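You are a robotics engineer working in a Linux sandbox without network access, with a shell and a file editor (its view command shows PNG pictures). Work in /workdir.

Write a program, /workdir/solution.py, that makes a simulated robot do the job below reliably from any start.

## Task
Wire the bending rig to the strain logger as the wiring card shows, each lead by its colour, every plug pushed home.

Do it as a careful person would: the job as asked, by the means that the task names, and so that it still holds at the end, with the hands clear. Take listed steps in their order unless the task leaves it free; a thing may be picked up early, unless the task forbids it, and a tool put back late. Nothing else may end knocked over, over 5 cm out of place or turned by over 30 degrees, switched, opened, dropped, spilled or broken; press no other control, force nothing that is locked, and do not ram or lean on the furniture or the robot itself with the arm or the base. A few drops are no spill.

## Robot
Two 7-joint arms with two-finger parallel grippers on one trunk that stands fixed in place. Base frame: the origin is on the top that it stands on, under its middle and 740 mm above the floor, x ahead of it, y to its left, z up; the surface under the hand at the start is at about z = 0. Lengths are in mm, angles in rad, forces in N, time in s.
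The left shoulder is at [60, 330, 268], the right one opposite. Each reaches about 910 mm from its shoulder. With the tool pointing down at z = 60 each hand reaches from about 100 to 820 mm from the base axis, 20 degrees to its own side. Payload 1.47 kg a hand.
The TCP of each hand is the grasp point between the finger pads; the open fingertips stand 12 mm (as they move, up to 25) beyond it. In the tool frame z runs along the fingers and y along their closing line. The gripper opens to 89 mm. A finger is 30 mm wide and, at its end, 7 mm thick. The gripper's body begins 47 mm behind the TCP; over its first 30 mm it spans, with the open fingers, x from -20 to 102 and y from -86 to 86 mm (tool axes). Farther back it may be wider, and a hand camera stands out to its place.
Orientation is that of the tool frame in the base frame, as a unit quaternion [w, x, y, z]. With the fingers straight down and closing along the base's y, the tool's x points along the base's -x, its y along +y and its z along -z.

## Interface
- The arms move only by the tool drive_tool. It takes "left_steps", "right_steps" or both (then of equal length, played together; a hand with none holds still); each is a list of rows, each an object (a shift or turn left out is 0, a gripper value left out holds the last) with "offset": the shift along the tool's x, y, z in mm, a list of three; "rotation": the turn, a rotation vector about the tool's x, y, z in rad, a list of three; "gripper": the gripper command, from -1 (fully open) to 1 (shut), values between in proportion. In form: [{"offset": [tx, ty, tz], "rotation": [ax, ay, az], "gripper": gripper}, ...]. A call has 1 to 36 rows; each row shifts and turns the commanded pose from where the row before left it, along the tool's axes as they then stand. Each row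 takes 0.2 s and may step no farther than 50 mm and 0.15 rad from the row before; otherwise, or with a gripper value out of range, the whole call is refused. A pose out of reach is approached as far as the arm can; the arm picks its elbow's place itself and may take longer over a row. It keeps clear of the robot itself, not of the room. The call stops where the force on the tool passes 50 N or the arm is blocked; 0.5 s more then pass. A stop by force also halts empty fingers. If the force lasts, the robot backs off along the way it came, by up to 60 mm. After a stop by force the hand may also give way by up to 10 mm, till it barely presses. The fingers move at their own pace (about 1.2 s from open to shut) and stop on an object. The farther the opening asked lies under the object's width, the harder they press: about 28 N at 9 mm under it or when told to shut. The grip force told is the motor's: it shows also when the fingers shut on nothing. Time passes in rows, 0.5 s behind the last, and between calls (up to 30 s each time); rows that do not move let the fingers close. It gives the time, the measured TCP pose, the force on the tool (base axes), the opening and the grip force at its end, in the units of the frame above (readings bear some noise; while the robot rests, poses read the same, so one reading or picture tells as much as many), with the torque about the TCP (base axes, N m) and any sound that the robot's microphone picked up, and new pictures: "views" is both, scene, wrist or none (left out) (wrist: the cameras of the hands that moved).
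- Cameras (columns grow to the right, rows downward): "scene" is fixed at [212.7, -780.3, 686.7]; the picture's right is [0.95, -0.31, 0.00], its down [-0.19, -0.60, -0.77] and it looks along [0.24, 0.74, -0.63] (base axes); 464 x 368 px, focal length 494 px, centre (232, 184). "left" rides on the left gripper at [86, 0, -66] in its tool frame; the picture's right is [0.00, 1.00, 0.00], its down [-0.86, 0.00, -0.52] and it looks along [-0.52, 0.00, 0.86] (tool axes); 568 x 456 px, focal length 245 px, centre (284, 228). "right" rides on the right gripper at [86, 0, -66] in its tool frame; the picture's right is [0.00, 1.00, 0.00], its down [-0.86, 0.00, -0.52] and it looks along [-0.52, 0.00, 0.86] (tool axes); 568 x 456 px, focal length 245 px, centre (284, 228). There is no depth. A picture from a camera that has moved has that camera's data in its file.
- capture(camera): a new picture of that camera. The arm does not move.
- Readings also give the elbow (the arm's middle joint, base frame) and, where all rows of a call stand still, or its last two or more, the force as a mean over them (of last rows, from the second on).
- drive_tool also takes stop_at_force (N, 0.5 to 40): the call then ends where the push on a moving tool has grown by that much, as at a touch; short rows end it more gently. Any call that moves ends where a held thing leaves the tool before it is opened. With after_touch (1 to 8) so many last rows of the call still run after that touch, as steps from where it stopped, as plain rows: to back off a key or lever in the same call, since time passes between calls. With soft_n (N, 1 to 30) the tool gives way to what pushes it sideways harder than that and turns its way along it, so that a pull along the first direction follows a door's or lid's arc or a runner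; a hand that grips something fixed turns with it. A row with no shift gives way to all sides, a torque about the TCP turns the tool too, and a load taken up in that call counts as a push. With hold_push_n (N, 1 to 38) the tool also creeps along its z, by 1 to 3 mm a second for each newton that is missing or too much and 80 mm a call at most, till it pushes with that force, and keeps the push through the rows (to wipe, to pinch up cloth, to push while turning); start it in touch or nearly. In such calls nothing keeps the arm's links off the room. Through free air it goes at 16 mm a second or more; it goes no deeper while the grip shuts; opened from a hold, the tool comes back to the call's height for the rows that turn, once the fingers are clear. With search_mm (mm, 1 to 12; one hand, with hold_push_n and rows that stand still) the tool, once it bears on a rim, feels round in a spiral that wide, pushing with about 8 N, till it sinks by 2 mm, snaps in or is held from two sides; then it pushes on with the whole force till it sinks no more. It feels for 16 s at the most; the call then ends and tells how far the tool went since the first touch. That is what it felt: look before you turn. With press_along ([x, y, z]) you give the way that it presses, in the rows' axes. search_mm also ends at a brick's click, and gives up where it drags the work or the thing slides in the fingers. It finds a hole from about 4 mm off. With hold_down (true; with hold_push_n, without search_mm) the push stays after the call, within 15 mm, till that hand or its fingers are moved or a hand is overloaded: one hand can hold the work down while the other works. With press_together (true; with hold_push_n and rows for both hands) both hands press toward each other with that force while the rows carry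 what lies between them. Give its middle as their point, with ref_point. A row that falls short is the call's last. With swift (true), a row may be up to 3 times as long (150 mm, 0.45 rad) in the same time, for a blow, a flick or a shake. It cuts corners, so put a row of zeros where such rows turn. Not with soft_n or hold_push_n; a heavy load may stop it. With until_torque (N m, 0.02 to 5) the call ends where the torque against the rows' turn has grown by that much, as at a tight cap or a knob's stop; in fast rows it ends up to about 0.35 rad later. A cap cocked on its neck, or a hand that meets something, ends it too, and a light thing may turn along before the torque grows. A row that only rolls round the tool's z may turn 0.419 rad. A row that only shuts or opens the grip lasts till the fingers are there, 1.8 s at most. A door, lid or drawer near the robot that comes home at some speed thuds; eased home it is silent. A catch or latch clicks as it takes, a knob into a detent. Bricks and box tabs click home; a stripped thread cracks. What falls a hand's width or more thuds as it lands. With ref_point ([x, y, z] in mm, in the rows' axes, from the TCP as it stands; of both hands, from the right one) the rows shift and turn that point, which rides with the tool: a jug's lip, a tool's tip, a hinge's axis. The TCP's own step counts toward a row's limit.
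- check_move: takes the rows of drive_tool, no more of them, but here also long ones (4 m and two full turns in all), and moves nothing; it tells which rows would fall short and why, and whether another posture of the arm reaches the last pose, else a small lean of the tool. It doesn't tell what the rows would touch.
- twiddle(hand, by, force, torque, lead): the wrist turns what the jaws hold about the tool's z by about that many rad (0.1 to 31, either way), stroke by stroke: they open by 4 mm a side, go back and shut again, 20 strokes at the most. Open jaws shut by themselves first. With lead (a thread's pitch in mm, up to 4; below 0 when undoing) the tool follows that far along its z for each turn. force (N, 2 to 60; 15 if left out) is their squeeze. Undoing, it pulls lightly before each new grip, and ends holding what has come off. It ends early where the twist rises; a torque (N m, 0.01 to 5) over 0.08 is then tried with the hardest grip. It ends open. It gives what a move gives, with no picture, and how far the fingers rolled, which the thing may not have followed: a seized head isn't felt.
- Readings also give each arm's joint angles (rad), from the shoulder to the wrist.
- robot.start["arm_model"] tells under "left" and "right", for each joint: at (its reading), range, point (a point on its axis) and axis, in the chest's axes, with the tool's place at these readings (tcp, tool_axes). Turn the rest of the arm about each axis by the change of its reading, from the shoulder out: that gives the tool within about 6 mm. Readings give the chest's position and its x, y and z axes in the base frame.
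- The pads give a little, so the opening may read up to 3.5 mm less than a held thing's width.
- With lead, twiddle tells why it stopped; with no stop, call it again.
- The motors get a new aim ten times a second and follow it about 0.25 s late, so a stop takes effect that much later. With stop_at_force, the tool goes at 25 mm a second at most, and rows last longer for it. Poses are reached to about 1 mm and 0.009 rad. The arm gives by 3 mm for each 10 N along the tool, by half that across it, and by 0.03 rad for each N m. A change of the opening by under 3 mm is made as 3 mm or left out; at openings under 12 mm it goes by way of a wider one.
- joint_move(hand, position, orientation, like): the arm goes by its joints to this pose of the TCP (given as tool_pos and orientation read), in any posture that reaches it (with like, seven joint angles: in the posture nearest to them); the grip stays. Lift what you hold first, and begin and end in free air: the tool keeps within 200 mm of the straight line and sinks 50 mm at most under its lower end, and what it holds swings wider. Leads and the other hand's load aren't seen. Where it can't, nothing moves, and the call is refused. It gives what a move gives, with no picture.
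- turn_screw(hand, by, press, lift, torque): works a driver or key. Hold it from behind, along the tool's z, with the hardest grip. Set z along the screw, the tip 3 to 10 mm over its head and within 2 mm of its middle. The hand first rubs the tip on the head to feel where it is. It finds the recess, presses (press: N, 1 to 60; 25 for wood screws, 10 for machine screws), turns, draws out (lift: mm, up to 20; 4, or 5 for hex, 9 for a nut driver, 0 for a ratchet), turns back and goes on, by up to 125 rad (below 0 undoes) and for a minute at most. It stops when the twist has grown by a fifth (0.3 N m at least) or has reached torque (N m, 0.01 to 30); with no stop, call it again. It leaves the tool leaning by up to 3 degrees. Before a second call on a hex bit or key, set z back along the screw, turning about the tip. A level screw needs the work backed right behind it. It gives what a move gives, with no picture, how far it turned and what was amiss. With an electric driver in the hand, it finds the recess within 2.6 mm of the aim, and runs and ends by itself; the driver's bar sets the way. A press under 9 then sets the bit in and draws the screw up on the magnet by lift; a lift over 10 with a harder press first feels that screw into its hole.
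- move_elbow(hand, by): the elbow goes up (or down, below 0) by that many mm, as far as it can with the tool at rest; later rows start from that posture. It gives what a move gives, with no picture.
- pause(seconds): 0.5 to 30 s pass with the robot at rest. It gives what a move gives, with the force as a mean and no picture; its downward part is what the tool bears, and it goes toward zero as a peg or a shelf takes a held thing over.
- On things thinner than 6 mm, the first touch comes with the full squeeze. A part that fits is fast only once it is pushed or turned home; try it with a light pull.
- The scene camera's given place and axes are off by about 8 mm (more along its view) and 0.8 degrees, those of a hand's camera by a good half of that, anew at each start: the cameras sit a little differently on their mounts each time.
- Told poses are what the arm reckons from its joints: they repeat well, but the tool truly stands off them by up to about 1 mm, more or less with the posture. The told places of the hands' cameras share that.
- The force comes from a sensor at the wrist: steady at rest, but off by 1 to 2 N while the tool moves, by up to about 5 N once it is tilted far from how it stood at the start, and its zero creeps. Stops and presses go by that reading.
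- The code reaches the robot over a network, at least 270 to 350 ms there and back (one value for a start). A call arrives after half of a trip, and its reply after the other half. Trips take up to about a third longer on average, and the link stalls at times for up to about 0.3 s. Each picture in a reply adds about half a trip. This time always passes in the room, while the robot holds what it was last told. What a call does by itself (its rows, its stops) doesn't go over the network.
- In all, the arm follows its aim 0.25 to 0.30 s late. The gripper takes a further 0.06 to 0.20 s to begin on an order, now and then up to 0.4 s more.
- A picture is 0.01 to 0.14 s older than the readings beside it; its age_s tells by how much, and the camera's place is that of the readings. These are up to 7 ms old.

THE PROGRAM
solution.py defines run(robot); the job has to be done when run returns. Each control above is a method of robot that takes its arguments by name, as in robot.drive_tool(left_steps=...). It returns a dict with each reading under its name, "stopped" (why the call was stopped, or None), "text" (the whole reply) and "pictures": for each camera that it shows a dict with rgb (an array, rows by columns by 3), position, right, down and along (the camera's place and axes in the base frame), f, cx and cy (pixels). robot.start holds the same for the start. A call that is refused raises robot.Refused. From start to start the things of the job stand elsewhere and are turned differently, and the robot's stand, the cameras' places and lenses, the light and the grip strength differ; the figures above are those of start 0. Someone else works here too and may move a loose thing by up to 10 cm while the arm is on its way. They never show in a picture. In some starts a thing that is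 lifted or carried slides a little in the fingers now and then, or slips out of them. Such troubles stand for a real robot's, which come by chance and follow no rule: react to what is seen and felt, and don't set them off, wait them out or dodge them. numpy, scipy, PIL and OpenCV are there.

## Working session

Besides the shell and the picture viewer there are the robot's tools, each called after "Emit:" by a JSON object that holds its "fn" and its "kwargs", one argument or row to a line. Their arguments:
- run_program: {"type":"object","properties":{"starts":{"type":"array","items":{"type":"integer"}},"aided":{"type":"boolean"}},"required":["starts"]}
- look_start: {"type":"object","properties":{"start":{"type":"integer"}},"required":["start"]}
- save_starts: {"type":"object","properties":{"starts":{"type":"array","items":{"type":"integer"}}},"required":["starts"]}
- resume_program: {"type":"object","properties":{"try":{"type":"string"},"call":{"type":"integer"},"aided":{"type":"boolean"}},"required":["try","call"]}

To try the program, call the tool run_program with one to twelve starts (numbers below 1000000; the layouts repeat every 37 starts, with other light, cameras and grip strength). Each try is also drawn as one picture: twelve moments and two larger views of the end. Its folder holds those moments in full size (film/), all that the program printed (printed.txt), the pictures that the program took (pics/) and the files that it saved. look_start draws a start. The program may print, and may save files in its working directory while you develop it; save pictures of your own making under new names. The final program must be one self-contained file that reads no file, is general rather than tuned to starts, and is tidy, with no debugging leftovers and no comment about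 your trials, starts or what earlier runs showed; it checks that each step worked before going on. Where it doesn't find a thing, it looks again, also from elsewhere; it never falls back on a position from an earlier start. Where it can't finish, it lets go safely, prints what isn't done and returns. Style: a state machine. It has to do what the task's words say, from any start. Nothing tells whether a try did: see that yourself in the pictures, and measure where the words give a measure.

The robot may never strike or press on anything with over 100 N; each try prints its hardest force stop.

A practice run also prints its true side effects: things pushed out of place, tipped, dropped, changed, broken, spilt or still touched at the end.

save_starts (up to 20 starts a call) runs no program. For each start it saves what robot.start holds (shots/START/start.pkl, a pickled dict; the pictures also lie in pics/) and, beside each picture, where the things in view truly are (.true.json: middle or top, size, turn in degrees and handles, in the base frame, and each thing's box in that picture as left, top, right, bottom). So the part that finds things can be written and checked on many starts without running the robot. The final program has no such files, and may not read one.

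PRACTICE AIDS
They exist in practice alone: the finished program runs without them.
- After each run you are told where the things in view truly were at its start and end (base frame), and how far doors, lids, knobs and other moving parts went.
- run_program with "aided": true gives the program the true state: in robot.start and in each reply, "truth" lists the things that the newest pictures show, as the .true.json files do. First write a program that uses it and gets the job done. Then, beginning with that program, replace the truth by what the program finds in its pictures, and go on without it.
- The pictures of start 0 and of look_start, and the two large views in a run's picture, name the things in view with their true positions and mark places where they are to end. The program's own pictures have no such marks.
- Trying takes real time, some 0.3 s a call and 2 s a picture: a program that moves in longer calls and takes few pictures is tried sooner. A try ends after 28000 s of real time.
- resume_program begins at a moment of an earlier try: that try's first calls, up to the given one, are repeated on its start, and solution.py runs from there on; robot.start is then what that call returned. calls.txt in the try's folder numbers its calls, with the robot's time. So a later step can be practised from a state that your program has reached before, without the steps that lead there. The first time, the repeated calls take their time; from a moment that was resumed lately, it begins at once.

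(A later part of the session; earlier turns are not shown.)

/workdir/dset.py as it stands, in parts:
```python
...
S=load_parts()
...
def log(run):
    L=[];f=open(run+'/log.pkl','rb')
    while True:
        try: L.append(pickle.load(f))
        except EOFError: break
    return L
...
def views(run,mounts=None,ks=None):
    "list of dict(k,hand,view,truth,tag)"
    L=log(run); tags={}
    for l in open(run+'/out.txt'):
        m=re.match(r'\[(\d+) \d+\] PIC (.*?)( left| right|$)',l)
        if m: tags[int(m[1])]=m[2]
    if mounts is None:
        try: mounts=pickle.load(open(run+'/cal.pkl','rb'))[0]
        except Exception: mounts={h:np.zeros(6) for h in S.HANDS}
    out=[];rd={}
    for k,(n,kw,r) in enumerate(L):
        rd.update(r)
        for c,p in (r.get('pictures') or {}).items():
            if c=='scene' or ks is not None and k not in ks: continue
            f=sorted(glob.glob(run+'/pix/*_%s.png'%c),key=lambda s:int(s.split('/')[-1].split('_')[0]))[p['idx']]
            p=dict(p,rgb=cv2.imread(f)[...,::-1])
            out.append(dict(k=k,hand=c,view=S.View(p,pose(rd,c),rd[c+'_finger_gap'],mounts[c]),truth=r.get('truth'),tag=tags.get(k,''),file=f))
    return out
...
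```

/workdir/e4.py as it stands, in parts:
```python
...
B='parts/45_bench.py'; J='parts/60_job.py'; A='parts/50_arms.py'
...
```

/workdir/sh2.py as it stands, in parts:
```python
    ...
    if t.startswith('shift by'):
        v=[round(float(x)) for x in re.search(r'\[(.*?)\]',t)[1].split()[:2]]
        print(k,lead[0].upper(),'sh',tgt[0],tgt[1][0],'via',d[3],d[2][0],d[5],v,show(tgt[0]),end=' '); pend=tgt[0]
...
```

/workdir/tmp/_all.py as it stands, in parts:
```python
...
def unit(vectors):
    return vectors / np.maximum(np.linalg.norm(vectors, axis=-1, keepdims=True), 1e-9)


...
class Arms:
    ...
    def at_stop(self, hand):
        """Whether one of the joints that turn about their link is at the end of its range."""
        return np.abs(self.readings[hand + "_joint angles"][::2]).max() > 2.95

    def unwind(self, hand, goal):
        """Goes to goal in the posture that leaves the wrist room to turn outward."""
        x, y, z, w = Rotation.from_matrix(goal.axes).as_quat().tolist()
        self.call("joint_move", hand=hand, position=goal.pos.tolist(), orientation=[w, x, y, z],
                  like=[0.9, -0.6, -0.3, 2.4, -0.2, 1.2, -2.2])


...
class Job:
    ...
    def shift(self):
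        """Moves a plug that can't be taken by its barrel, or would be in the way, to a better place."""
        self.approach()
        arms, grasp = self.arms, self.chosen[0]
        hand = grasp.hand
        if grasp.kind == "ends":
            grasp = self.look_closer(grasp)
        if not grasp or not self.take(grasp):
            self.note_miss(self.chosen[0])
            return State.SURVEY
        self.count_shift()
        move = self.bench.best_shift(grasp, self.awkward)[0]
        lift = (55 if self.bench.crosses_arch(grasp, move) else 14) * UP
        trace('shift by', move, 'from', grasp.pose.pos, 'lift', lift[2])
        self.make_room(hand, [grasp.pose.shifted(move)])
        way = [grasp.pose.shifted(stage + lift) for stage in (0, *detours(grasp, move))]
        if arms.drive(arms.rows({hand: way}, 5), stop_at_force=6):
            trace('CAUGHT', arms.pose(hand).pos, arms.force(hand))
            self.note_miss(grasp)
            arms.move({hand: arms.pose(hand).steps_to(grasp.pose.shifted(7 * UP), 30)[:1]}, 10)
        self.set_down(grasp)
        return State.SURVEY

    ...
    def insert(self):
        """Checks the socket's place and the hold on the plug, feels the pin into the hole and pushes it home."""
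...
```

```bash
cd /workdir && cat > tmp/q.py <<'EOF'
import sys; sys.path.insert(0,'.')
from dset import *
R=[]
vec=lambda s:np.array([float(x) for x in s.split()])
for r in sorted(glob.glob('runs/029_*')+glob.glob('runs/032_*')+glob.glob('runs/027_*')):
    seen={}; pend=None
    for l in open(r+'/out.txt'):
        m=re.match(r'\[(\d+) \d+\] (.*)',l)
        if not m: continue
        t=m[2]; w=t.split()
        if w[0]=='seen': seen[w[1]]=eval(t.split(None,2)[2])
        if w[0]=='down': d=w
        if w[0]=='CAUGHT': pend=None
        if t.startswith('shift by') and d[3]=='cord':
            a=re.findall(r'\[(.*?)\]',t); pend=(d[1],vec(a[0])[:2],vec(a[1])[:2],float(w[-1]) if 'lift' in t else 14,seen[d[1]],r[5:],m[1])
        if w[0]=='lead' and pend:
            c,mv,sp,lift,before,rn,k=pend; pend=None; B=[p for p in before if p]; A=[p for p in seen[c] if p]
            if len(A)!=len(B) or min(p[3] for p in A+B)<66: continue
            j=np.argmin([np.hypot(*(sp-p[:2])) for p in B]); b,a=B[j],A[j]; u=S.unit(b[:2]-sp); n=np.array([-u[1],u[0]]); n*=np.sign(mv@n); sg=np.sign(np.cross(u,n))
            R.append((np.hypot(*(sp-b[:2])),lift,mv@u,mv@n,np.subtract(a[:2],b[:2])@u,np.subtract(a[:2],b[:2])@n,sg*((a[2]-b[2]+180)%360-180)))
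for x in sorted(R): print('L %3d lift %2d move (%4d,%4d) -> (%4d,%4d) turn %4d'%x)
for r in sorted(glob.glob('runs/029_*')+glob.glob('runs/032_*')):
    L=log(r); print(r[5:],end=' ')
    for h in S.HANDS:
        q=np.array([x[h+'_joint angles'] for n,kw,x in L if h+'_joint angles' in x]); print(h[0],'%.1f'%q[0,2],'flip %.2f'%(abs(q[:,2])>1.8).mean(),abs(q).max(0)[::2].round(1),end=' ')
    print()
EOF
python3 tmp/q.py 2>/dev/null | paste - - | cut -c1-200
```

```text
L  59 lift 14 move (  21,  10) -> (  17, -14) turn  -23	L  60 lift 14 move (  63,  54) -> (  64,  32) turn  -32
L  60 lift 14 move ( -46,  27) -> ( -50,  12) turn  -28	L  60 lift 14 move ( -11,  52) -> ( -10,  59) turn    7
L  60 lift 14 move ( -36,  24) -> ( -38,  33) turn    3	L  60 lift 14 move (  41,  14) -> (  31,  -8) turn  -29
L  60 lift 14 move (   6, 103) -> (   7, 101) turn   -2	L  61 lift 14 move (  -3,  43) -> (  -3,  45) turn    1
L  61 lift 14 move (   1,  23) -> (   0,  20) turn   -4	L  61 lift 14 move ( -60,  20) -> ( -54,  19) turn   -6
L  61 lift 14 move (  43,  46) -> (  44,  53) turn    5	L  61 lift 14 move ( -63,  11) -> ( -63,  19) turn    4
L  61 lift 14 move (-151,  76) -> ( -25, 247) turn   94	L  61 lift 14 move ( -42,  11) -> ( -40,   5) turn   -2
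L  61 lift 14 move ( -42,  11) -> ( -42,  11) turn    3	L  61 lift 14 move ( -12,  20) -> ( -13,  15) turn   -4
L  61 lift 14 move (   2,  23) -> (   1,  34) turn    9	L  61 lift 14 move (  -1,  23) -> (  -2,  21) turn   -2
L  71 lift 14 move (  11,  52) -> (  -4,  -6) turn  -56	L  72 lift 14 move (   9,  53) -> (   9,  39) turn   -8
L  72 lift 14 move ( -58,  26) -> ( -57,  22) turn   -7	L  72 lift 14 move ( -55,  32) -> ( -55,  39) turn    3
L  73 lift 14 move ( -50,  19) -> ( -49,  26) turn    4	L  73 lift 14 move ( -38,  20) -> ( -37,  17) turn  -12
L  73 lift 55 move ( -74, 130) -> ( -84, 147) turn   18	L  73 lift 14 move (   0,  53) -> (  -1,  56) turn    4
L  73 lift 14 move (  -3,  53) -> (  -4,  50) turn   -8	L  74 lift 14 move (   7,  33) -> (   5,  18) turn  -11
L  75 lift 14 move ( -46,  43) -> ( -47,  42) turn  -10	L  84 lift 14 move (  27,  79) -> (  28,  49) turn  -15
L  84 lift 14 move (   8,  73) -> (  12,  66) turn   -3	L  85 lift 14 move (  -1, 169) -> (   5, 160) turn    0
L  85 lift 14 move (  14,  51) -> (  15,  34) turn  -14	L  85 lift 14 move (   7,  33) -> (   6,  17) turn   -6
L  85 lift 55 move (   0, 129) -> ( -63,  69) turn  -91	L  97 lift 14 move (  -9,  63) -> ( -19,  20) turn  -29
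L 100 lift 14 move (  25, 147) -> ( -10,  64) turn  -87	L 103 lift 14 move (  -3,  53) -> ( -16,  -6) turn  -40
L 107 lift 55 move (  -4,  83) -> ( -63,   0) turn  -68	L 108 lift 55 move (  11,  93) -> (   0,  40) turn  -32
L 109 lift 14 move (  10,  93) -> (  -7,  37) turn  -35	L 109 lift 14 move (  30,  15) -> (  29,   7) turn    1
L 109 lift 14 move (  28, 126) -> (  -1,  60) turn  -56	L 109 lift 14 move (   9,  93) -> (  -4,  42) turn  -33
L 110 lift 14 move ( 203,  52) -> ( 169, -13) turn  -58	L 110 lift 55 move (  47,  42) -> (  51,  30) turn  -16
L 119 lift 14 move ( -70,  23) -> ( -59,   0) turn  -16	L 121 lift 14 move (  81,  79) -> (  11,   7) turn  -29
L 121 lift 55 move ( -44, 184) -> ( -48, 141) turn  -37	L 130 lift 55 move ( -97,  86) -> (-114,  15) turn  -45
L 132 lift 14 move (  32,  29) -> (  29,   8) turn  -13	L 133 lift 14 move ( 126, 167) -> (  75,  70) turn  -59
L 133 lift 55 move (  77, 216) -> (  72, 168) turn  -30	L 142 lift 14 move ( -81,  19) -> ( -73,  29) turn    5
L 144 lift 14 move ( -18, 189) -> (-142,  66) turn  -87	L 153 lift 55 move (  76, 151) -> ( 210,-244) turn  150
L 156 lift 55 move ( -28, 147) -> (-151,   7) turn  -96	L 177 lift 14 move (  23,  24) -> (  17,  -2) turn  -19
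L 178 lift 55 move ( -25, 208) -> ( -72, 108) turn  -63	L 191 lift 14 move (-103, 108) -> (-124,  22) turn  -38
L 192 lift 14 move ( -48,  80) -> ( -58,  21) turn  -14	L 198 lift 14 move (  16,  82) -> (  -3,  11) turn  -22
L 198 lift 55 move (-189,  18) -> (-262,  35) turn  -30	L 202 lift 14 move (  90,  25) -> (  78,  -6) turn  -14
L 202 lift 14 move ( -11,  63) -> ( -21,  -3) turn  -13	L 205 lift 55 move ( -87, 122) -> (-113,  37) turn  -22
L 210 lift 14 move (  18,  71) -> (  32,  -9) turn  -45	L 229 lift 14 move (  29, 126) -> (  -9,  12) turn  -29
L 238 lift 14 move ( -76, 151) -> (-120,  26) turn  -44	L 239 lift 14 move ( -77, 151) -> (-116,  29) turn  -42
L 250 lift 55 move ( -25, 168) -> (-349,  73) turn -126	029_start370002 l -0.2 flip 0.00 [0.9 1.6 1.1 3. ] r -0.8 flip 0.00 [2.1 1.5 1.5 2.9] 
029_start37023 l -0.3 flip 0.00 [2.2 1.7 1.4 2.8] r -0.4 flip 0.00 [2.3 1.5 1.4 2.7] 	029_start41 l -0.2 flip 0.60 [3.1 2.8 1.3 3.1] r -0.9 flip 0.01 [2.3 1.8 1.6 3. ] 
029_start44 l -0.8 flip 0.63 [3.1 2.7 3.1 3.1] r -0.3 flip 0.00 [1.2 1.5 1.5 3.1] 	029_start47 l -0.5 flip 0.00 [2.4 1.3 1.5 3.1] r -0.4 flip 0.00 [2.6 1.6 1.5 3.1] 
029_start50 l -0.1 flip 0.00 [2.2 1.5 1.4 2.9] r -0.7 flip 0.00 [2.4 1.6 1.4 3. ] 	029_start555006 l 0.3 flip 0.95 [2.6 2.6 1.  3. ] r -0.7 flip 0.00 [2.2 1.7 1.6 3.1] 
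029_start59 l -0.3 flip 0.00 [2.2 1.1 1.1 3. ] r -0.4 flip 0.00 [1.5 1.  1.3 2.8] 	029_start63 l -0.4 flip 0.00 [2.5 1.7 1.3 3.1] r -0.4 flip 0.03 [2.6 1.8 1.4 3. ] 
029_start740009 l -0.8 flip 0.02 [2.1 1.9 1.5 2.9] r -0.3 flip 0.00 [2.1 1.8 1.4 3.1] 	029_start74025 l -0.3 flip 0.03 [2.6 1.8 1.4 3.1] r -0.3 flip 0.03 [2.  2.1 1.4 3. ] 
029_start925011 l -0.1 flip 0.00 [1.1 0.8 1.  2.9] r -0.4 flip 0.00 [2.1 1.6 1.5 2.8] 	032_start38 l -0.3 flip 0.00 [2.4 1.7 1.3 2.9] r -0.4 flip 0.00 [1.8 1.5 1.4 3.1] 
032_start40 l -0.7 flip 0.01 [2.2 1.9 1.6 3. ] r 0.1 flip 0.46 [3.  2.8 1.3 2.9] 	032_start44 l -0.8 flip 0.03 [2.3 2.  1.6 3. ] r -0.3 flip 0.00 [2.2 1.6 1.6 3.1] 
032_start45 l -0.2 flip 0.03 [2.1 2.  1.6 3. ] r -0.7 flip 0.00 [1.6 1.4 1.6 2.9] 	032_start47 l -0.5 flip 0.00 [2.4 1.3 1.3 3.1] r -0.4 flip 0.00 [2.6 1.7 1.4 2.9] 
032_start49 l -0.2 flip 0.31 [3.  2.8 1.3 3.1] r -0.4 flip 0.00 [2.1 1.7 1.3 3.1] 	032_start50 l -0.1 flip 0.00 [2.2 1.7 1.4 3. ] r -0.7 flip 0.00 [2.2 1.6 1.6 3.1] 
032_start52 l -0.6 flip 0.00 [2.1 1.8 1.6 3. ] r 0.1 flip 0.83 [3.  2.8 1.5 3. ] 	032_start555006 l 0.3 flip 0.94 [3.  2.8 1.  3. ] r -0.7 flip 0.00 [2.1 1.6 1.6 3.1] 
032_start74025 l -0.3 flip 0.03 [2.6 1.8 1.4 3.1] r -0.3 flip 0.00 [2.5 1.7 1.4 2.8] 	
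```

```bash
cd /workdir && cat > tmp/q.py <<'EOF'
import sys; sys.path.insert(0,'.')
from dset import *
np.set_printoptions(precision=1,suppress=True,linewidth=220)
for r,h in (('032_start52','right'),('032_start40','right'),('032_start555006','left'),('032_start49','left'),('029_start41','left'),('032_start50','right'),('032_start50','left')):
    L=log('runs/'+r); ks=[]; prev=''
    for l in open('runs/'+r+'/out.txt'):
        if 'STATE SURVEY' in l: ks.append(int(l[1:].split()[0])+1)
    print(r,h,np.array(L[0][2][h+'_joint angles'])[:3])
    print('  ',' '.join('%d:%s/%d'%(k,str(np.array(L[k][2][h+'_joint angles'])[:3]).replace('  ',' ').replace('[ ','['),L[k][2][h+'_elbow'][2]) for k in ks[:16] if h+'_elbow' in L[k][2]))
n=0
for r in sorted(glob.glob('runs/029_*')+glob.glob('runs/032_*')):
    L=log(r)
    for k,(nm,kw,x) in enumerate(L):
        if nm=='joint_move' and n<6: n+=1; h=kw['hand']; print(r,k,np.array(L[k-1][2][h+'_joint angles']),np.array(x[h+'_joint angles']),x['time'],x[h+'_elbow'])
EOF
python3 tmp/q.py
```

```text
032_start52 right [0.5 0.  0.1]
   54:[-1.3 0.9 2.1]/470 77:[-1.9 0.4 2.4]/553 131:[-1.7 0.5 2.3]/544 156:[-2.  0.4 2.4]/555 183:[-1.  1.3 2.1]/372 207:[-1.9 0.4 2.4]/552 249:[-1.6 0.5 2.2]/534 273:[-2.  0.4 2.4]/553 298:[-1.9 0.4 2.4]/551 350:[-3.  0.8 2.8]/514 372:[-2.  0.4 2.5]/557 395:[-1.9 0.4 2.4]/552 421:[-2.  0.4 2.5]/555 499:[-1.8 0.4 2.3]/549 558:[-1.6 0.6 2.2]/524 583:[-1.1 1.1 2.1]/414
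032_start40 right [0.7 0.  0.1]
   54:[0.1 -0.3 0.2]/563 78:[0.3 -0.3 0.1]/563 102:[0.3 -0.3 0. ]/564 117:[0.3 -0.3 0. ]/563 196:[0. -0.3 0.3]/563 218:[0. -0.3 0.3]/564 241:[-0. -0.3 0.3]/563 269:[0. -0.3 0.3]/562 298:[0.7 -0.3 -0.3]/563 322:[0.8 -0.3 -0.4]/563 363:[0.6 -0.3 -0.3]/564 388:[0.7 -0.3 -0.3]/562 411:[0.7 -0.3 -0.3]/563 435:[0.7 -0.3 -0.3]/563 458:[0.8 -0.3 -0.4]/561 480:[0.8 -0.3 -0.4]/562
032_start555006 left [0.4 0.1 0.3]
   53:[-1.4 0.7 2.1]/503 76:[-2.  0.4 2.4]/555 101:[-2.  0.4 2.5]/556 125:[-2.  0.4 2.4]/556 184:[-1.9 0.4 2.4]/553 211:[-1.8 0.4 2.3]/548 274:[-1.8 0.5 2.3]/545 295:[-2.  0.4 2.4]/556 358:[-1.8 0.4 2.3]/548 383:[-2.  0.4 2.4]/555 407:[-2.  0.4 2.4]/555 431:[-2.  0.4 2.5]/557 491:[-1.6 0.6 2.2]/529 516:[-2.  0.4 2.4]/555 565:[-1.2 1.  2.1]/450 598:[-1.8 0.4 2.3]/548
032_start49 left [ 0.9 -0.3 -0.2]
   53:[0.3 -0.3 0. ]/563 74:[0.1 -0.3 0.2]/563 96:[-0.1 -0.3 0.3]/563 121:[0.4 -0.3 -0.1]/564 144:[1.1 -0.4 -0.6]/557 166:[1.1 -0.4 -0.7]/557 222:[0.8 -0.3 -0.4]/562 244:[0.8 -0.3 -0.4]/562 275:[0.2 -0.8 -0.4]/510 303:[0.7 -0.3 -0.3]/563 325:[0.5 -0.3 -0.1]/563 349:[0.6 -0.3 -0.3]/563 390:[0.5 -0.3 -0.2]/564 411:[0.6 -0.3 -0.2]/563 470:[0.5 -0.3 -0.1]/564 499:[0.5 -0.3 -0.2]/563
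029_start41 left [ 0.9 -0.3 -0.2]
   53:[0.4 -0.3 -0. ]/564 74:[0.4 -0.3 -0.1]/563 95:[0.3 -0.3 0. ]/563 118:[0.5 -0.3 -0.1]/564 180:[0.1 -0.3 0.2]/564 201:[0.1 -0.3 0.2]/564 265:[-1.5 0.6 2.1]/521 287:[-1.2 1.  2.1]/445 345:[-1.9 0.4 2.4]/552 402:[-1.8 0.4 2.3]/547 484:[-1.9 0.4 2.4]/553 505:[-1.2 1.  2.1]/451 527:[-2.  0.4 2.4]/554 591:[-1.5 -0.2 1.8]/555
032_start50 right [ 1.3 -0.7 -0.7]
   51:[1.2 -0.4 -0.8]/554 80:[0.6 -0.3 -0.3]/564 105:[1.4 -0.5 -0.9]/543 139:[0.7 -0.3 -0.3]/563 208:[0.8 -0.3 -0.4]/561 228:[0.8 -0.3 -0.4]/562 249:[0.8 -0.3 -0.4]/562 273:[0.8 -0.3 -0.4]/562 298:[0.7 -0.3 -0.3]/563 357:[0.7 -0.3 -0.3]/563 383:[0.6 -0.3 -0.3]/563 408:[0.5 -0.3 -0.2]/564 434:[0.6 -0.3 -0.2]/564 460:[1.2 -0.4 -0.7]/555 492:[1.1 -0.3 -0.6]/558 556:[1.7 -0.7 -1. ]/504
032_start50 left [ 0.7 -0.3 -0.1]
   51:[1.9 -0.9 -1.1]/466 80:[0.6 -0.3 -0.2]/564 105:[0.7 -0.3 -0.3]/563 139:[0.7 -0.3 -0.3]/562 208:[0.6 -0.3 -0.2]/564 228:[0.6 -0.3 -0.2]/563 249:[0.4 -0.3 -0.1]/564 273:[0.1 -0.3 0.2]/564 298:[0.4 -0.3 -0.1]/563 357:[0.3 -0.3 0. ]/565 383:[0.4 -0.3 -0.1]/564 408:[0.4 -0.3 -0. ]/564 434:[0.5 -0.3 -0.2]/564 460:[0.5 -0.3 -0.1]/564 492:[0.4 -0.3 -0. ]/563 556:[0.1 -0.3 0.2]/564
```

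```bash
cd /workdir && ls && wc -l parts/*.py && cat parts/10_geometry.py parts/20_view.py
```

```text
ana.py
ba1.py
build.sh
dset.py
e1.py
e2.py
e3.py
e4.py
ed.py
exlib.py
ik.py
keep.sh
lg.sh
lint.py
lk.py
mkexp.py
mont.py
parts
pc.py
pics
psim.py
pushes.py
pv.py
pz.py
rod.py
runs
sh2.py
shifts.py
shots
solution.py
start0
summ.py
t_card.py
t_det.py
t_det2.py
t_feel.py
t_foul.py
t_held.py
t_held2.py
t_held3.py
t_held4.py
t_insp.py
t_plan.py
t_prof.py
t_search.py
t_search2.py
t_show.py
t_track.py
t_track2.py
t_unload.py
tmp
top.py
   181 parts/10_geometry.py
   271 parts/20_view.py
   251 parts/30_plugs.py
    93 parts/40_card.py
   360 parts/45_bench.py
   133 parts/50_arms.py
   756 parts/60_job.py
    24 parts/dev_col.py
    49 parts/dev_collect.py
    26 parts/dev_ins.py
    17 parts/dev_ins2.py
    22 parts/dev_reach.py
    43 parts/dev_rec.py
    27 parts/dev_wig.py
  2253 total
import itertools
from collections import Counter
from contextlib import suppress
from dataclasses import dataclass, replace
from enum import Enum, auto
from functools import cached_property, lru_cache

import cv2
import numpy as np
from scipy.optimize import least_squares
from scipy.spatial.transform import Rotation

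# Lengths are in mm, forces in N and angles in rad; deg() marks the exceptions.
deg = np.radians
UP = np.array([0.0, 0.0, 1.0])
FLAT = np.array([1.0, 1.0, 0.0])
HANDS = ("left", "right")
SIDE = {"left": 1.0, "right": -1.0}
OTHER = {"left": "right", "right": "left"}

SHOULDER = (60.0, 330.0)
FOOT_RADIUS = 72.0      # of the column under each shoulder
FINGERTIP = 25.2        # from the TCP to the tips of the nearly shut fingers
FULL_OPENING = 89.0

SOCKETS = 6             # in one level row on the front of each instrument
SOCKET_PITCH = 44.0
SOCKET_HEIGHT = 40.0
LABEL_HEIGHT = 57.0
RING_RADIUS = 7.0
HOLE_RADIUS = 2.5

PLUG_RADIUS = 7.0       # a plug, measured from the middle of its barrel
BARREL_END = 15.2
PIN_TIP = 28.3
BOOT_END = 25.5
CORD_RADIUS = 2.0
CORD_LENGTH = 470.0
LEAD_LENGTH = 530.0     # from the middle of one plug to that of the other

LOGGER_HEIGHT = 111.0
# Solid blocks of the instruments: (depth from, depth to, half width, height).
BLOCKS = {
    "rig": ((0, 115, 146, 69), (30, 90, 140, 118), (29, 115, 18, 183)),
    "logger": ((0, 122, 151, LOGGER_HEIGHT),),
}


# ---------------------------------------------------------------- geometry

def heading(yaw):
    return np.stack([np.cos(yaw), np.sin(yaw), np.zeros_like(yaw)], axis=-1)


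def leftward(yaw):
    return heading(yaw + np.pi / 2)


def wrap(angle):
    return (angle + np.pi) % (2 * np.pi) - np.pi


def turn(vector):
    return Rotation.from_rotvec(vector).as_matrix()


def unit(vectors):
    return vectors / np.maximum(np.linalg.norm(vectors, axis=-1, keepdims=True), 1e-9)


def tool_axes(yaw, lean=0.0, tilt=0.0):
    """Fingers down and hand camera looking toward yaw; lean swings the fingertips that way, tilt to the right."""
    z = np.sin(lean) * heading(yaw) - np.cos(lean) * UP
    y = leftward(yaw)
    return turn(-tilt * heading(yaw)) @ np.column_stack([np.cross(y, z), y, z])


@dataclass
class Pose:
    """A pose of the tool in the base frame."""
    pos: np.ndarray
    axes: np.ndarray

    @staticmethod
    def placing(tool_point, target, axes):
        return Pose(np.asarray(target, float) - axes @ tool_point, axes)

    def to_base(self, points):
        return np.asarray(points) @ self.axes.T + self.pos

    def to_tool(self, points):
        return (np.asarray(points) - self.pos) @ self.axes

    def shifted(self, by):
        return Pose(self.pos + by, self.axes)

    def at_height(self, z):
        return Pose(np.array([self.pos[0], self.pos[1], z]), self.axes)

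    @property
    def yaw(self):
        return np.arctan2(-self.axes[0, 1], self.axes[1, 1])

    def steps_to(self, goal, stride, swing=0.14, fewest=1):
        """Evenly spaced poses on the straight way to goal, which is the last of them."""
        rotation = Rotation.from_matrix(self.axes.T @ goal.axes).as_rotvec()
        shift = goal.pos - self.pos
        count = int(np.ceil(max(np.linalg.norm(shift) / stride, np.linalg.norm(rotation) / swing, fewest)))
        return [Pose(self.pos + shift * k / count, self.axes @ turn(rotation * k / count))
                for k in range(1, count + 1)]


@dataclass(eq=False)
class Instrument:
    """The rig or the logger: the middle of its front and the way that plugs go in."""
    kind: str
    place: np.ndarray           # x, y, yaw
    labels: np.ndarray = None   # pictures of the print over the sockets

    @property
    def yaw(self):
        return self.place[2]

    @property
    def inward(self):
        return heading(self.yaw)

    def point(self, depth, left, height):
        depth, left, height = (np.asarray(v, float)[..., None] for v in (depth, left, height))
        return np.r_[self.place[:2], 0] + depth * self.inward + left * leftward(self.yaw) + height * UP

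    @staticmethod
    def socket_offset(index):
        return ((SOCKETS - 1) / 2 - np.asarray(index)) * SOCKET_PITCH

    def socket(self, index):
        """Sockets count from the left, as one faces the front."""
        return self.point(0, self.socket_offset(index), SOCKET_HEIGHT)

    def local(self, points):
        return (points - np.r_[self.place[:2], 0]) @ np.column_stack([self.inward, leftward(self.yaw), UP])

    def corners(self):
        return [np.array([self.point(*c) for c in itertools.product((near, far), (-half, half), (0, top))])
                for near, far, half, top in BLOCKS[self.kind]]

    def distance(self, points):
        q = self.local(points)
        return np.min([block_distance(q, (near, -half, -50), (far, half, top))
                       for near, far, half, top in BLOCKS[self.kind]], axis=0)


def block_distance(points, low, high):
    """Signed distance from an axis-aligned block."""
    beyond = np.maximum(np.asarray(low) - points, points - np.asarray(high))
    return np.linalg.norm(np.maximum(beyond, 0), axis=-1) + np.minimum(beyond.max(axis=-1), 0)


def gripper_blocks(opening):
    """The hand as (low, high) blocks in the tool frame: fingers, linkage, body, camera."""
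    half = opening / 2
    drawn_back = 13.0 * (max(opening - 25, 0) / (FULL_OPENING - 25)) ** 2
    width = 55 + 0.35 * opening
    blocks = []
    for reach, thickness, start, end in ((15.2, 7, 17, FINGERTIP), (16, 14.3, -15, 17),
                                         (16, 20, -23, -15), (16, 29, -36, -23)):
        for inner in (half, -half - thickness):
            blocks.append(((-reach, inner, start - drawn_back), (reach, inner + thickness, end - drawn_back)))
    return blocks + [((-17, -width, -47), (17, width, -35)), ((-25, -width, -77), (25, width, -47)),
                     ((-42, -width, -260), (42, width, -77)), ((42, -22, -115), (104, 22, -50))]


@lru_cache(maxsize=None)
def gripper_surface(opening):
    """Points all over the hand's blocks, in the tool frame."""
    faces = []
    for low, high in gripper_blocks(opening):
        ticks = [np.linspace(a, b, int((b - a) / 9) + 2) for a, b in zip(low, high)]
        points = np.stack(np.meshgrid(*ticks), axis=-1).reshape(-1, 3)
        faces.append(points[((points == low) | (points == high)).any(axis=1)])
    return np.concatenate(faces)


# ---------------------------------------------------------------- pictures

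class View:
    """A picture of a hand camera. mount is that camera's error: shift and turn in its own axes."""

    def __init__(self, picture, tool, opening, mount):
        self.rgb = np.asarray(picture["rgb"], np.float32)
        self.told_pos = np.asarray(picture["position"], float)
        self.told_axes = np.column_stack([picture[k] for k in ("right", "down", "along")])
        self.focal = picture["f"]
        self.centre = np.array([picture["cx"], picture["cy"]]) - 0.5
        self.tool, self.opening = tool, opening
        self.set_mount(mount)

    @cached_property
    def colours(self):
        return colour_maps(self.rgb)

    @cached_property
    def other_leads(self):
        """For each colour, 1 where the picture shows a lead of any other colour."""
        masks = {colour: self.colours[colour] > 0.17 for colour in HUES}
        masks["white"] = cv2.morphologyEx(self.colours["white"], cv2.MORPH_TOPHAT, disc(5)) > 0.11
        return {colour: np.any([masks[other] for other in COLOURS if other != colour], axis=0).astype(np.float32)
                for colour in COLOURS}

    @cached_property
    def shade(self):
        return np.sqrt(self.rgb.mean(axis=2) + 4)

    @cached_property
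    def logs(self):
        return blur(np.log(self.rgb + 15), 0.6)

    def set_mount(self, mount):
        self.pos = self.told_pos + self.told_axes @ mount[:3]
        self.axes = self.told_axes @ turn(mount[3:])

    def project(self, points):
        q = (points - self.pos) @ self.axes
        return q[..., :2] / np.maximum(q[..., 2:], 1.0) * self.focal + self.centre

    def grain(self, point):
        """The size of a pixel at that point."""
        return max((point - self.pos) @ self.axes[:, 2], 1.0) / self.focal

    def within(self, pixels):
        return ((pixels >= 0) & (pixels <= np.array(self.rgb.shape[1::-1]) - 1)).all(axis=-1)

    def ray(self, pixels):
        flat = (np.asarray(pixels, float) - self.centre) / self.focal
        return np.concatenate([flat, np.ones_like(flat[..., :1])], axis=-1) @ self.axes.T

    def sample(self, image, points):
        return read_pixels(image, self.project(points))

    def cover(self, solids, margin):
        """Mask of the pixels that convex solids, given by their corners, take up."""
        mask = np.zeros(self.rgb.shape[:2], np.uint8)
        for corners in solids:
            depth = (corners - self.pos) @ self.axes[:, 2] - 8.0
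            ahead, behind = np.flatnonzero(depth > 0), np.flatnonzero(depth <= 0)
            if len(ahead):
                cuts = [corners[i] + (corners[j] - corners[i]) * depth[i] / (depth[i] - depth[j])
                        for i in ahead for j in behind]
                outline = self.project(np.array([*corners[ahead], *cuts]))
                cv2.fillConvexPoly(mask, cv2.convexHull(np.round(outline).astype(np.int32)), 1)
        return cv2.dilate(mask, disc(margin)) > 0

    @cached_property
    def unhidden(self):
        """1 where the hand itself does not fill the picture."""
        solids = [self.tool.to_base(list(itertools.product(*zip(low, high))))
                  for low, high in gripper_blocks(self.opening)[:-2]]
        return (~self.cover(solids, 1)).astype(np.float32)


def disc(radius):
    return cv2.getStructuringElement(cv2.MORPH_ELLIPSE, (2 * radius + 1, 2 * radius + 1))


def blur(image, sigma):
    return cv2.GaussianBlur(image, (0, 0), sigma)


def read_pixels(image, pixels):
    """Bilinear samples, 0 outside the picture."""
    shape = pixels.shape[:-1]
    grid = np.clip(pixels, -9, 9999).astype(np.float32).reshape(shape[0] if shape else 1, -1, 2)
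    return cv2.remap(image, grid, None, cv2.INTER_LINEAR).reshape(shape + image.shape[2:])


def peaks(score, radius, floor, most):
    """Rows and columns of the highest local maxima, the best first."""
    rows, cols = np.nonzero((score >= cv2.dilate(score, disc(radius))) & (score > floor))
    order = np.argsort(-score[rows, cols])[:most]
    return rows[order], cols[order]


def summit(before, top, after):
    """Offset of a parabola's top from the middle one of three samples."""
    return 0.5 * (before - after) / min(before - 2 * top + after, -1e-9)


# ---------------------------------------------------------------- sockets

PATCH_GRAIN = 0.25


def ring_candidates(view):
    """Places at socket height that look like a bright ring on a dark upright front."""
    x, y = np.meshgrid(np.arange(280.0, 720.0), view.pos[1] + np.arange(-420.0, 420.0), indexing="ij")
    grid = np.dstack([x, y, np.full_like(x, SOCKET_HEIGHT)])

    def circle(radius):
        return np.array([view.sample(view.shade, grid + radius * np.array([0, np.cos(a), np.sin(a)]))
                         for a in np.arange(10) * np.pi / 5])

    ring, around, hole = circle(4.6), circle(9.6), view.sample(view.shade, grid)
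    rise = ring.mean(axis=0) - around.mean(axis=0)
    score = rise / (np.abs(rise) + ring.std(axis=0) + around.std(axis=0) + 0.6)
    score *= np.clip(0.75 + (ring.mean(axis=0) - hole) / (np.abs(rise) + 0.3), 0.3, 1)
    score *= (view.sample(view.unhidden, grid) > 0.99) & (around.min(axis=0) > 1.9)
    rows, cols = peaks(score.astype(np.float32), 5, 0.25, 70)
    return grid[rows, cols, :2], score[rows, cols]


def socket_rows(view):
    """Rows of evenly pitched rings, as (score of each ring, place), the best first."""
    spots, scores = ring_candidates(view)
    found = []
    for a, b in itertools.permutations(range(len(spots)), 2):
        span = spots[b] - spots[a]
        count = round(np.hypot(*span) / SOCKET_PITCH)
        if not 0 < count < SOCKETS or -span[1] < 1.2 * abs(span[0]):
            continue
        step = span / count
        if abs(np.hypot(*step) / SOCKET_PITCH - 1) > 0.07:
            continue
        for first in range(SOCKETS - count):
            row = spots[a] + np.outer(np.arange(SOCKETS) - first, step)
            miss = np.linalg.norm(row[:, None] - spots, axis=2)
            found.append(((scores * np.exp(-(miss / 4) ** 2)).max(axis=1),
                          np.r_[row.mean(axis=0), np.arctan2(step[0], -step[1])]))
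    return sorted(found, key=lambda row: -row[0].sum())


def front_greenness(view, place):
    """The rig's front is green, the logger's black."""
    front = Instrument("", place).point(0, *np.meshgrid(np.arange(-125, 126, 5), np.arange(8, 30, 4)))
    red, green, blue = np.median(view.sample(view.rgb, front), axis=(0, 1)) + 2
    return green / (0.65 * red + 0.35 * blue)


def front_patch(instrument, index, height, shape):
    """A grid of points on the front, as a picture of that shape, centred over or on a socket."""
    down, right = (np.indices(shape) - (np.array(shape)[:, None, None] - 1) / 2) * PATCH_GRAIN
    return instrument.point(0, instrument.socket_offset(index) - right, height - down)


def strokes(patch):
    """The print on a glossy front, without the broad reflections."""
    return blur(patch, 2) - blur(patch, 8)


def locate_mark(view, instrument, index, height, model, reach):
    """The pixel of a ring or label, sought within reach of where it should be; None if unseen."""
    margin = int(reach / PATCH_GRAIN)
    patch = view.sample(view.shade, front_patch(instrument, index, height, np.add(model.shape, 2 * margin)))
    match = cv2.matchTemplate(strokes(patch), strokes(model), cv2.TM_CCOEFF_NORMED)
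    row, col = np.unravel_index(match.argmax(), match.shape)
    if match.max() < 0.7 or not (0 < row < 2 * margin and 0 < col < 2 * margin):
        return None
    right = (col + summit(*match[row, col - 1:col + 2]) - margin) * PATCH_GRAIN
    down = (row + summit(*match[row - 1:row + 2, col]) - margin) * PATCH_GRAIN
    tall, wide = 0.37 * PATCH_GRAIN * np.array(model.shape)
    points = instrument.point(0, instrument.socket_offset(index) - right + np.array([0, -wide, wide, 0, 0]),
                              height - down + np.array([0, 0, 0, -tall, tall]))
    return view.project(points[0]) if view.sample(view.unhidden, points).min() > 0.99 else None


def sightings(view, instrument, height, models, reach):
    seen = [(index, locate_mark(view, instrument, index, height, model, reach)) for index, model in models.items()]
    return [(view, index, height, pixel) for index, pixel in seen if pixel is not None]


def ring_sightings(view, instrument, indices, reach):
    radius = np.hypot(*np.indices((77, 77)) - 38) * PATCH_GRAIN
    ring = ((radius > HOLE_RADIUS) & (radius < RING_RADIUS)).astype(np.float32)
    models = {index: blur(ring, 0.8 * view.grain(instrument.socket(index)) / PATCH_GRAIN) for index in indices}
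    return sightings(view, instrument, SOCKET_HEIGHT, models, reach)


def label_sightings(view, instrument, reach):
    return sightings(view, instrument, LABEL_HEIGHT, dict(enumerate(instrument.labels)), reach)


def label_pictures(views, instrument):
    """The print over each socket, as the mean of the views that show it whole."""
    sums = np.zeros((SOCKETS, 69, 173), np.float32)
    for view, index in itertools.product(views, range(SOCKETS)):
        points = front_patch(instrument, index, LABEL_HEIGHT, sums.shape[1:])
        if view.sample(view.unhidden, points).min() > 0.99:
            frame = view.project(points[[0, 0, -1, -1], [0, -1, -1, 0]]).astype(np.float32)
            sums[index] += view.sample(view.shade, points) * (cv2.contourArea(frame) / 1000) ** 2
    return sums


def sighting_misses(seen, place):
    trial = Instrument("", place)
    return np.concatenate([view.project(trial.point(0, trial.socket_offset(index), height)) - pixel
                           for view, index, height, pixel in seen])


def calibrate(seen, instrument, mount):
    """Camera mount and instrument place that explain all sightings, and the typical miss in pixels."""
    spread = np.r_[[5.0] * 3, [deg(0.5)] * 3]
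    views = {sighting[0] for sighting in seen}

    def misses(v):
        for view in views:
            view.set_mount(v[:6] * spread)
        return sighting_misses(seen, v[6:])

    fit = least_squares(lambda v: np.r_[misses(v) / 0.5, v[:6]], np.r_[mount / spread, instrument.place],
                        loss="soft_l1", x_scale=np.r_[np.ones(8), 0.01])
    return fit.x[:6] * spread, fit.x[6:], np.abs(misses(fit.x)).mean()


def track(view, instrument, free):
    """Corrects an instrument's place from its labels and free rings; False if they are not there."""
    seen = label_sightings(view, instrument, 10) + ring_sightings(view, instrument, free, 10)
    if len(seen) < 2:
        return False
    spread = np.array([5.0, 5.0, deg(1.5)])
    fit = least_squares(lambda v: np.r_[sighting_misses(seen, instrument.place + v * spread) / 0.5, v],
                        np.zeros(3), loss="soft_l1")
    place = instrument.place + fit.x * spread
    if np.median(np.abs(sighting_misses(seen, place))) > 1.0:
        return False
    instrument.place = place
    return True


def relocate(view, instrument, free):
    """Finds an instrument that has been moved, by its row of labels; False if they are not there."""
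    row = np.hstack([cv2.resize((label - label.mean()) / (label.std() + 1e-6), (int(SOCKET_PITCH), 17),
                                interpolation=cv2.INTER_AREA) for label in instrument.labels])
    left, height = np.meshgrid(np.arange(271.5, -272, -1), LABEL_HEIGHT + np.arange(8, -9, -1))

    def along_front(place, depth):
        trial = Instrument("", place)
        points = trial.point(depth, left, height)
        strip = view.sample(view.shade, points)
        strip = (blur(strip, 1) - blur(strip, 6)) * (view.sample(view.unhidden, points) > 0.99)
        match = cv2.matchTemplate(np.tanh(strip), row, cv2.TM_CCORR)[0]
        middle = trial.point(depth, left[0, match.argmax()] - (row.shape[1] - 1) / 2, 0)
        return match.max(), *middle[:2], trial.yaw

    rough = max(along_front(instrument.place + [0, 0, yaw], depth)
                for yaw in deg(np.arange(-30, 31, 2)) for depth in np.arange(-120, 121, 3))
    moved = Instrument(instrument.kind, np.array(rough[1:]), instrument.labels)
    if not (track(view, moved, free) and track(view, moved, free)):
        return False
    moved.place = np.array(along_front(moved.place, 0)[1:])     # the rough fit may be one socket off
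    if len(label_sightings(view, moved, 4)) < 2 or not track(view, moved, free):
        return False
    instrument.place = moved.place
    return True
```

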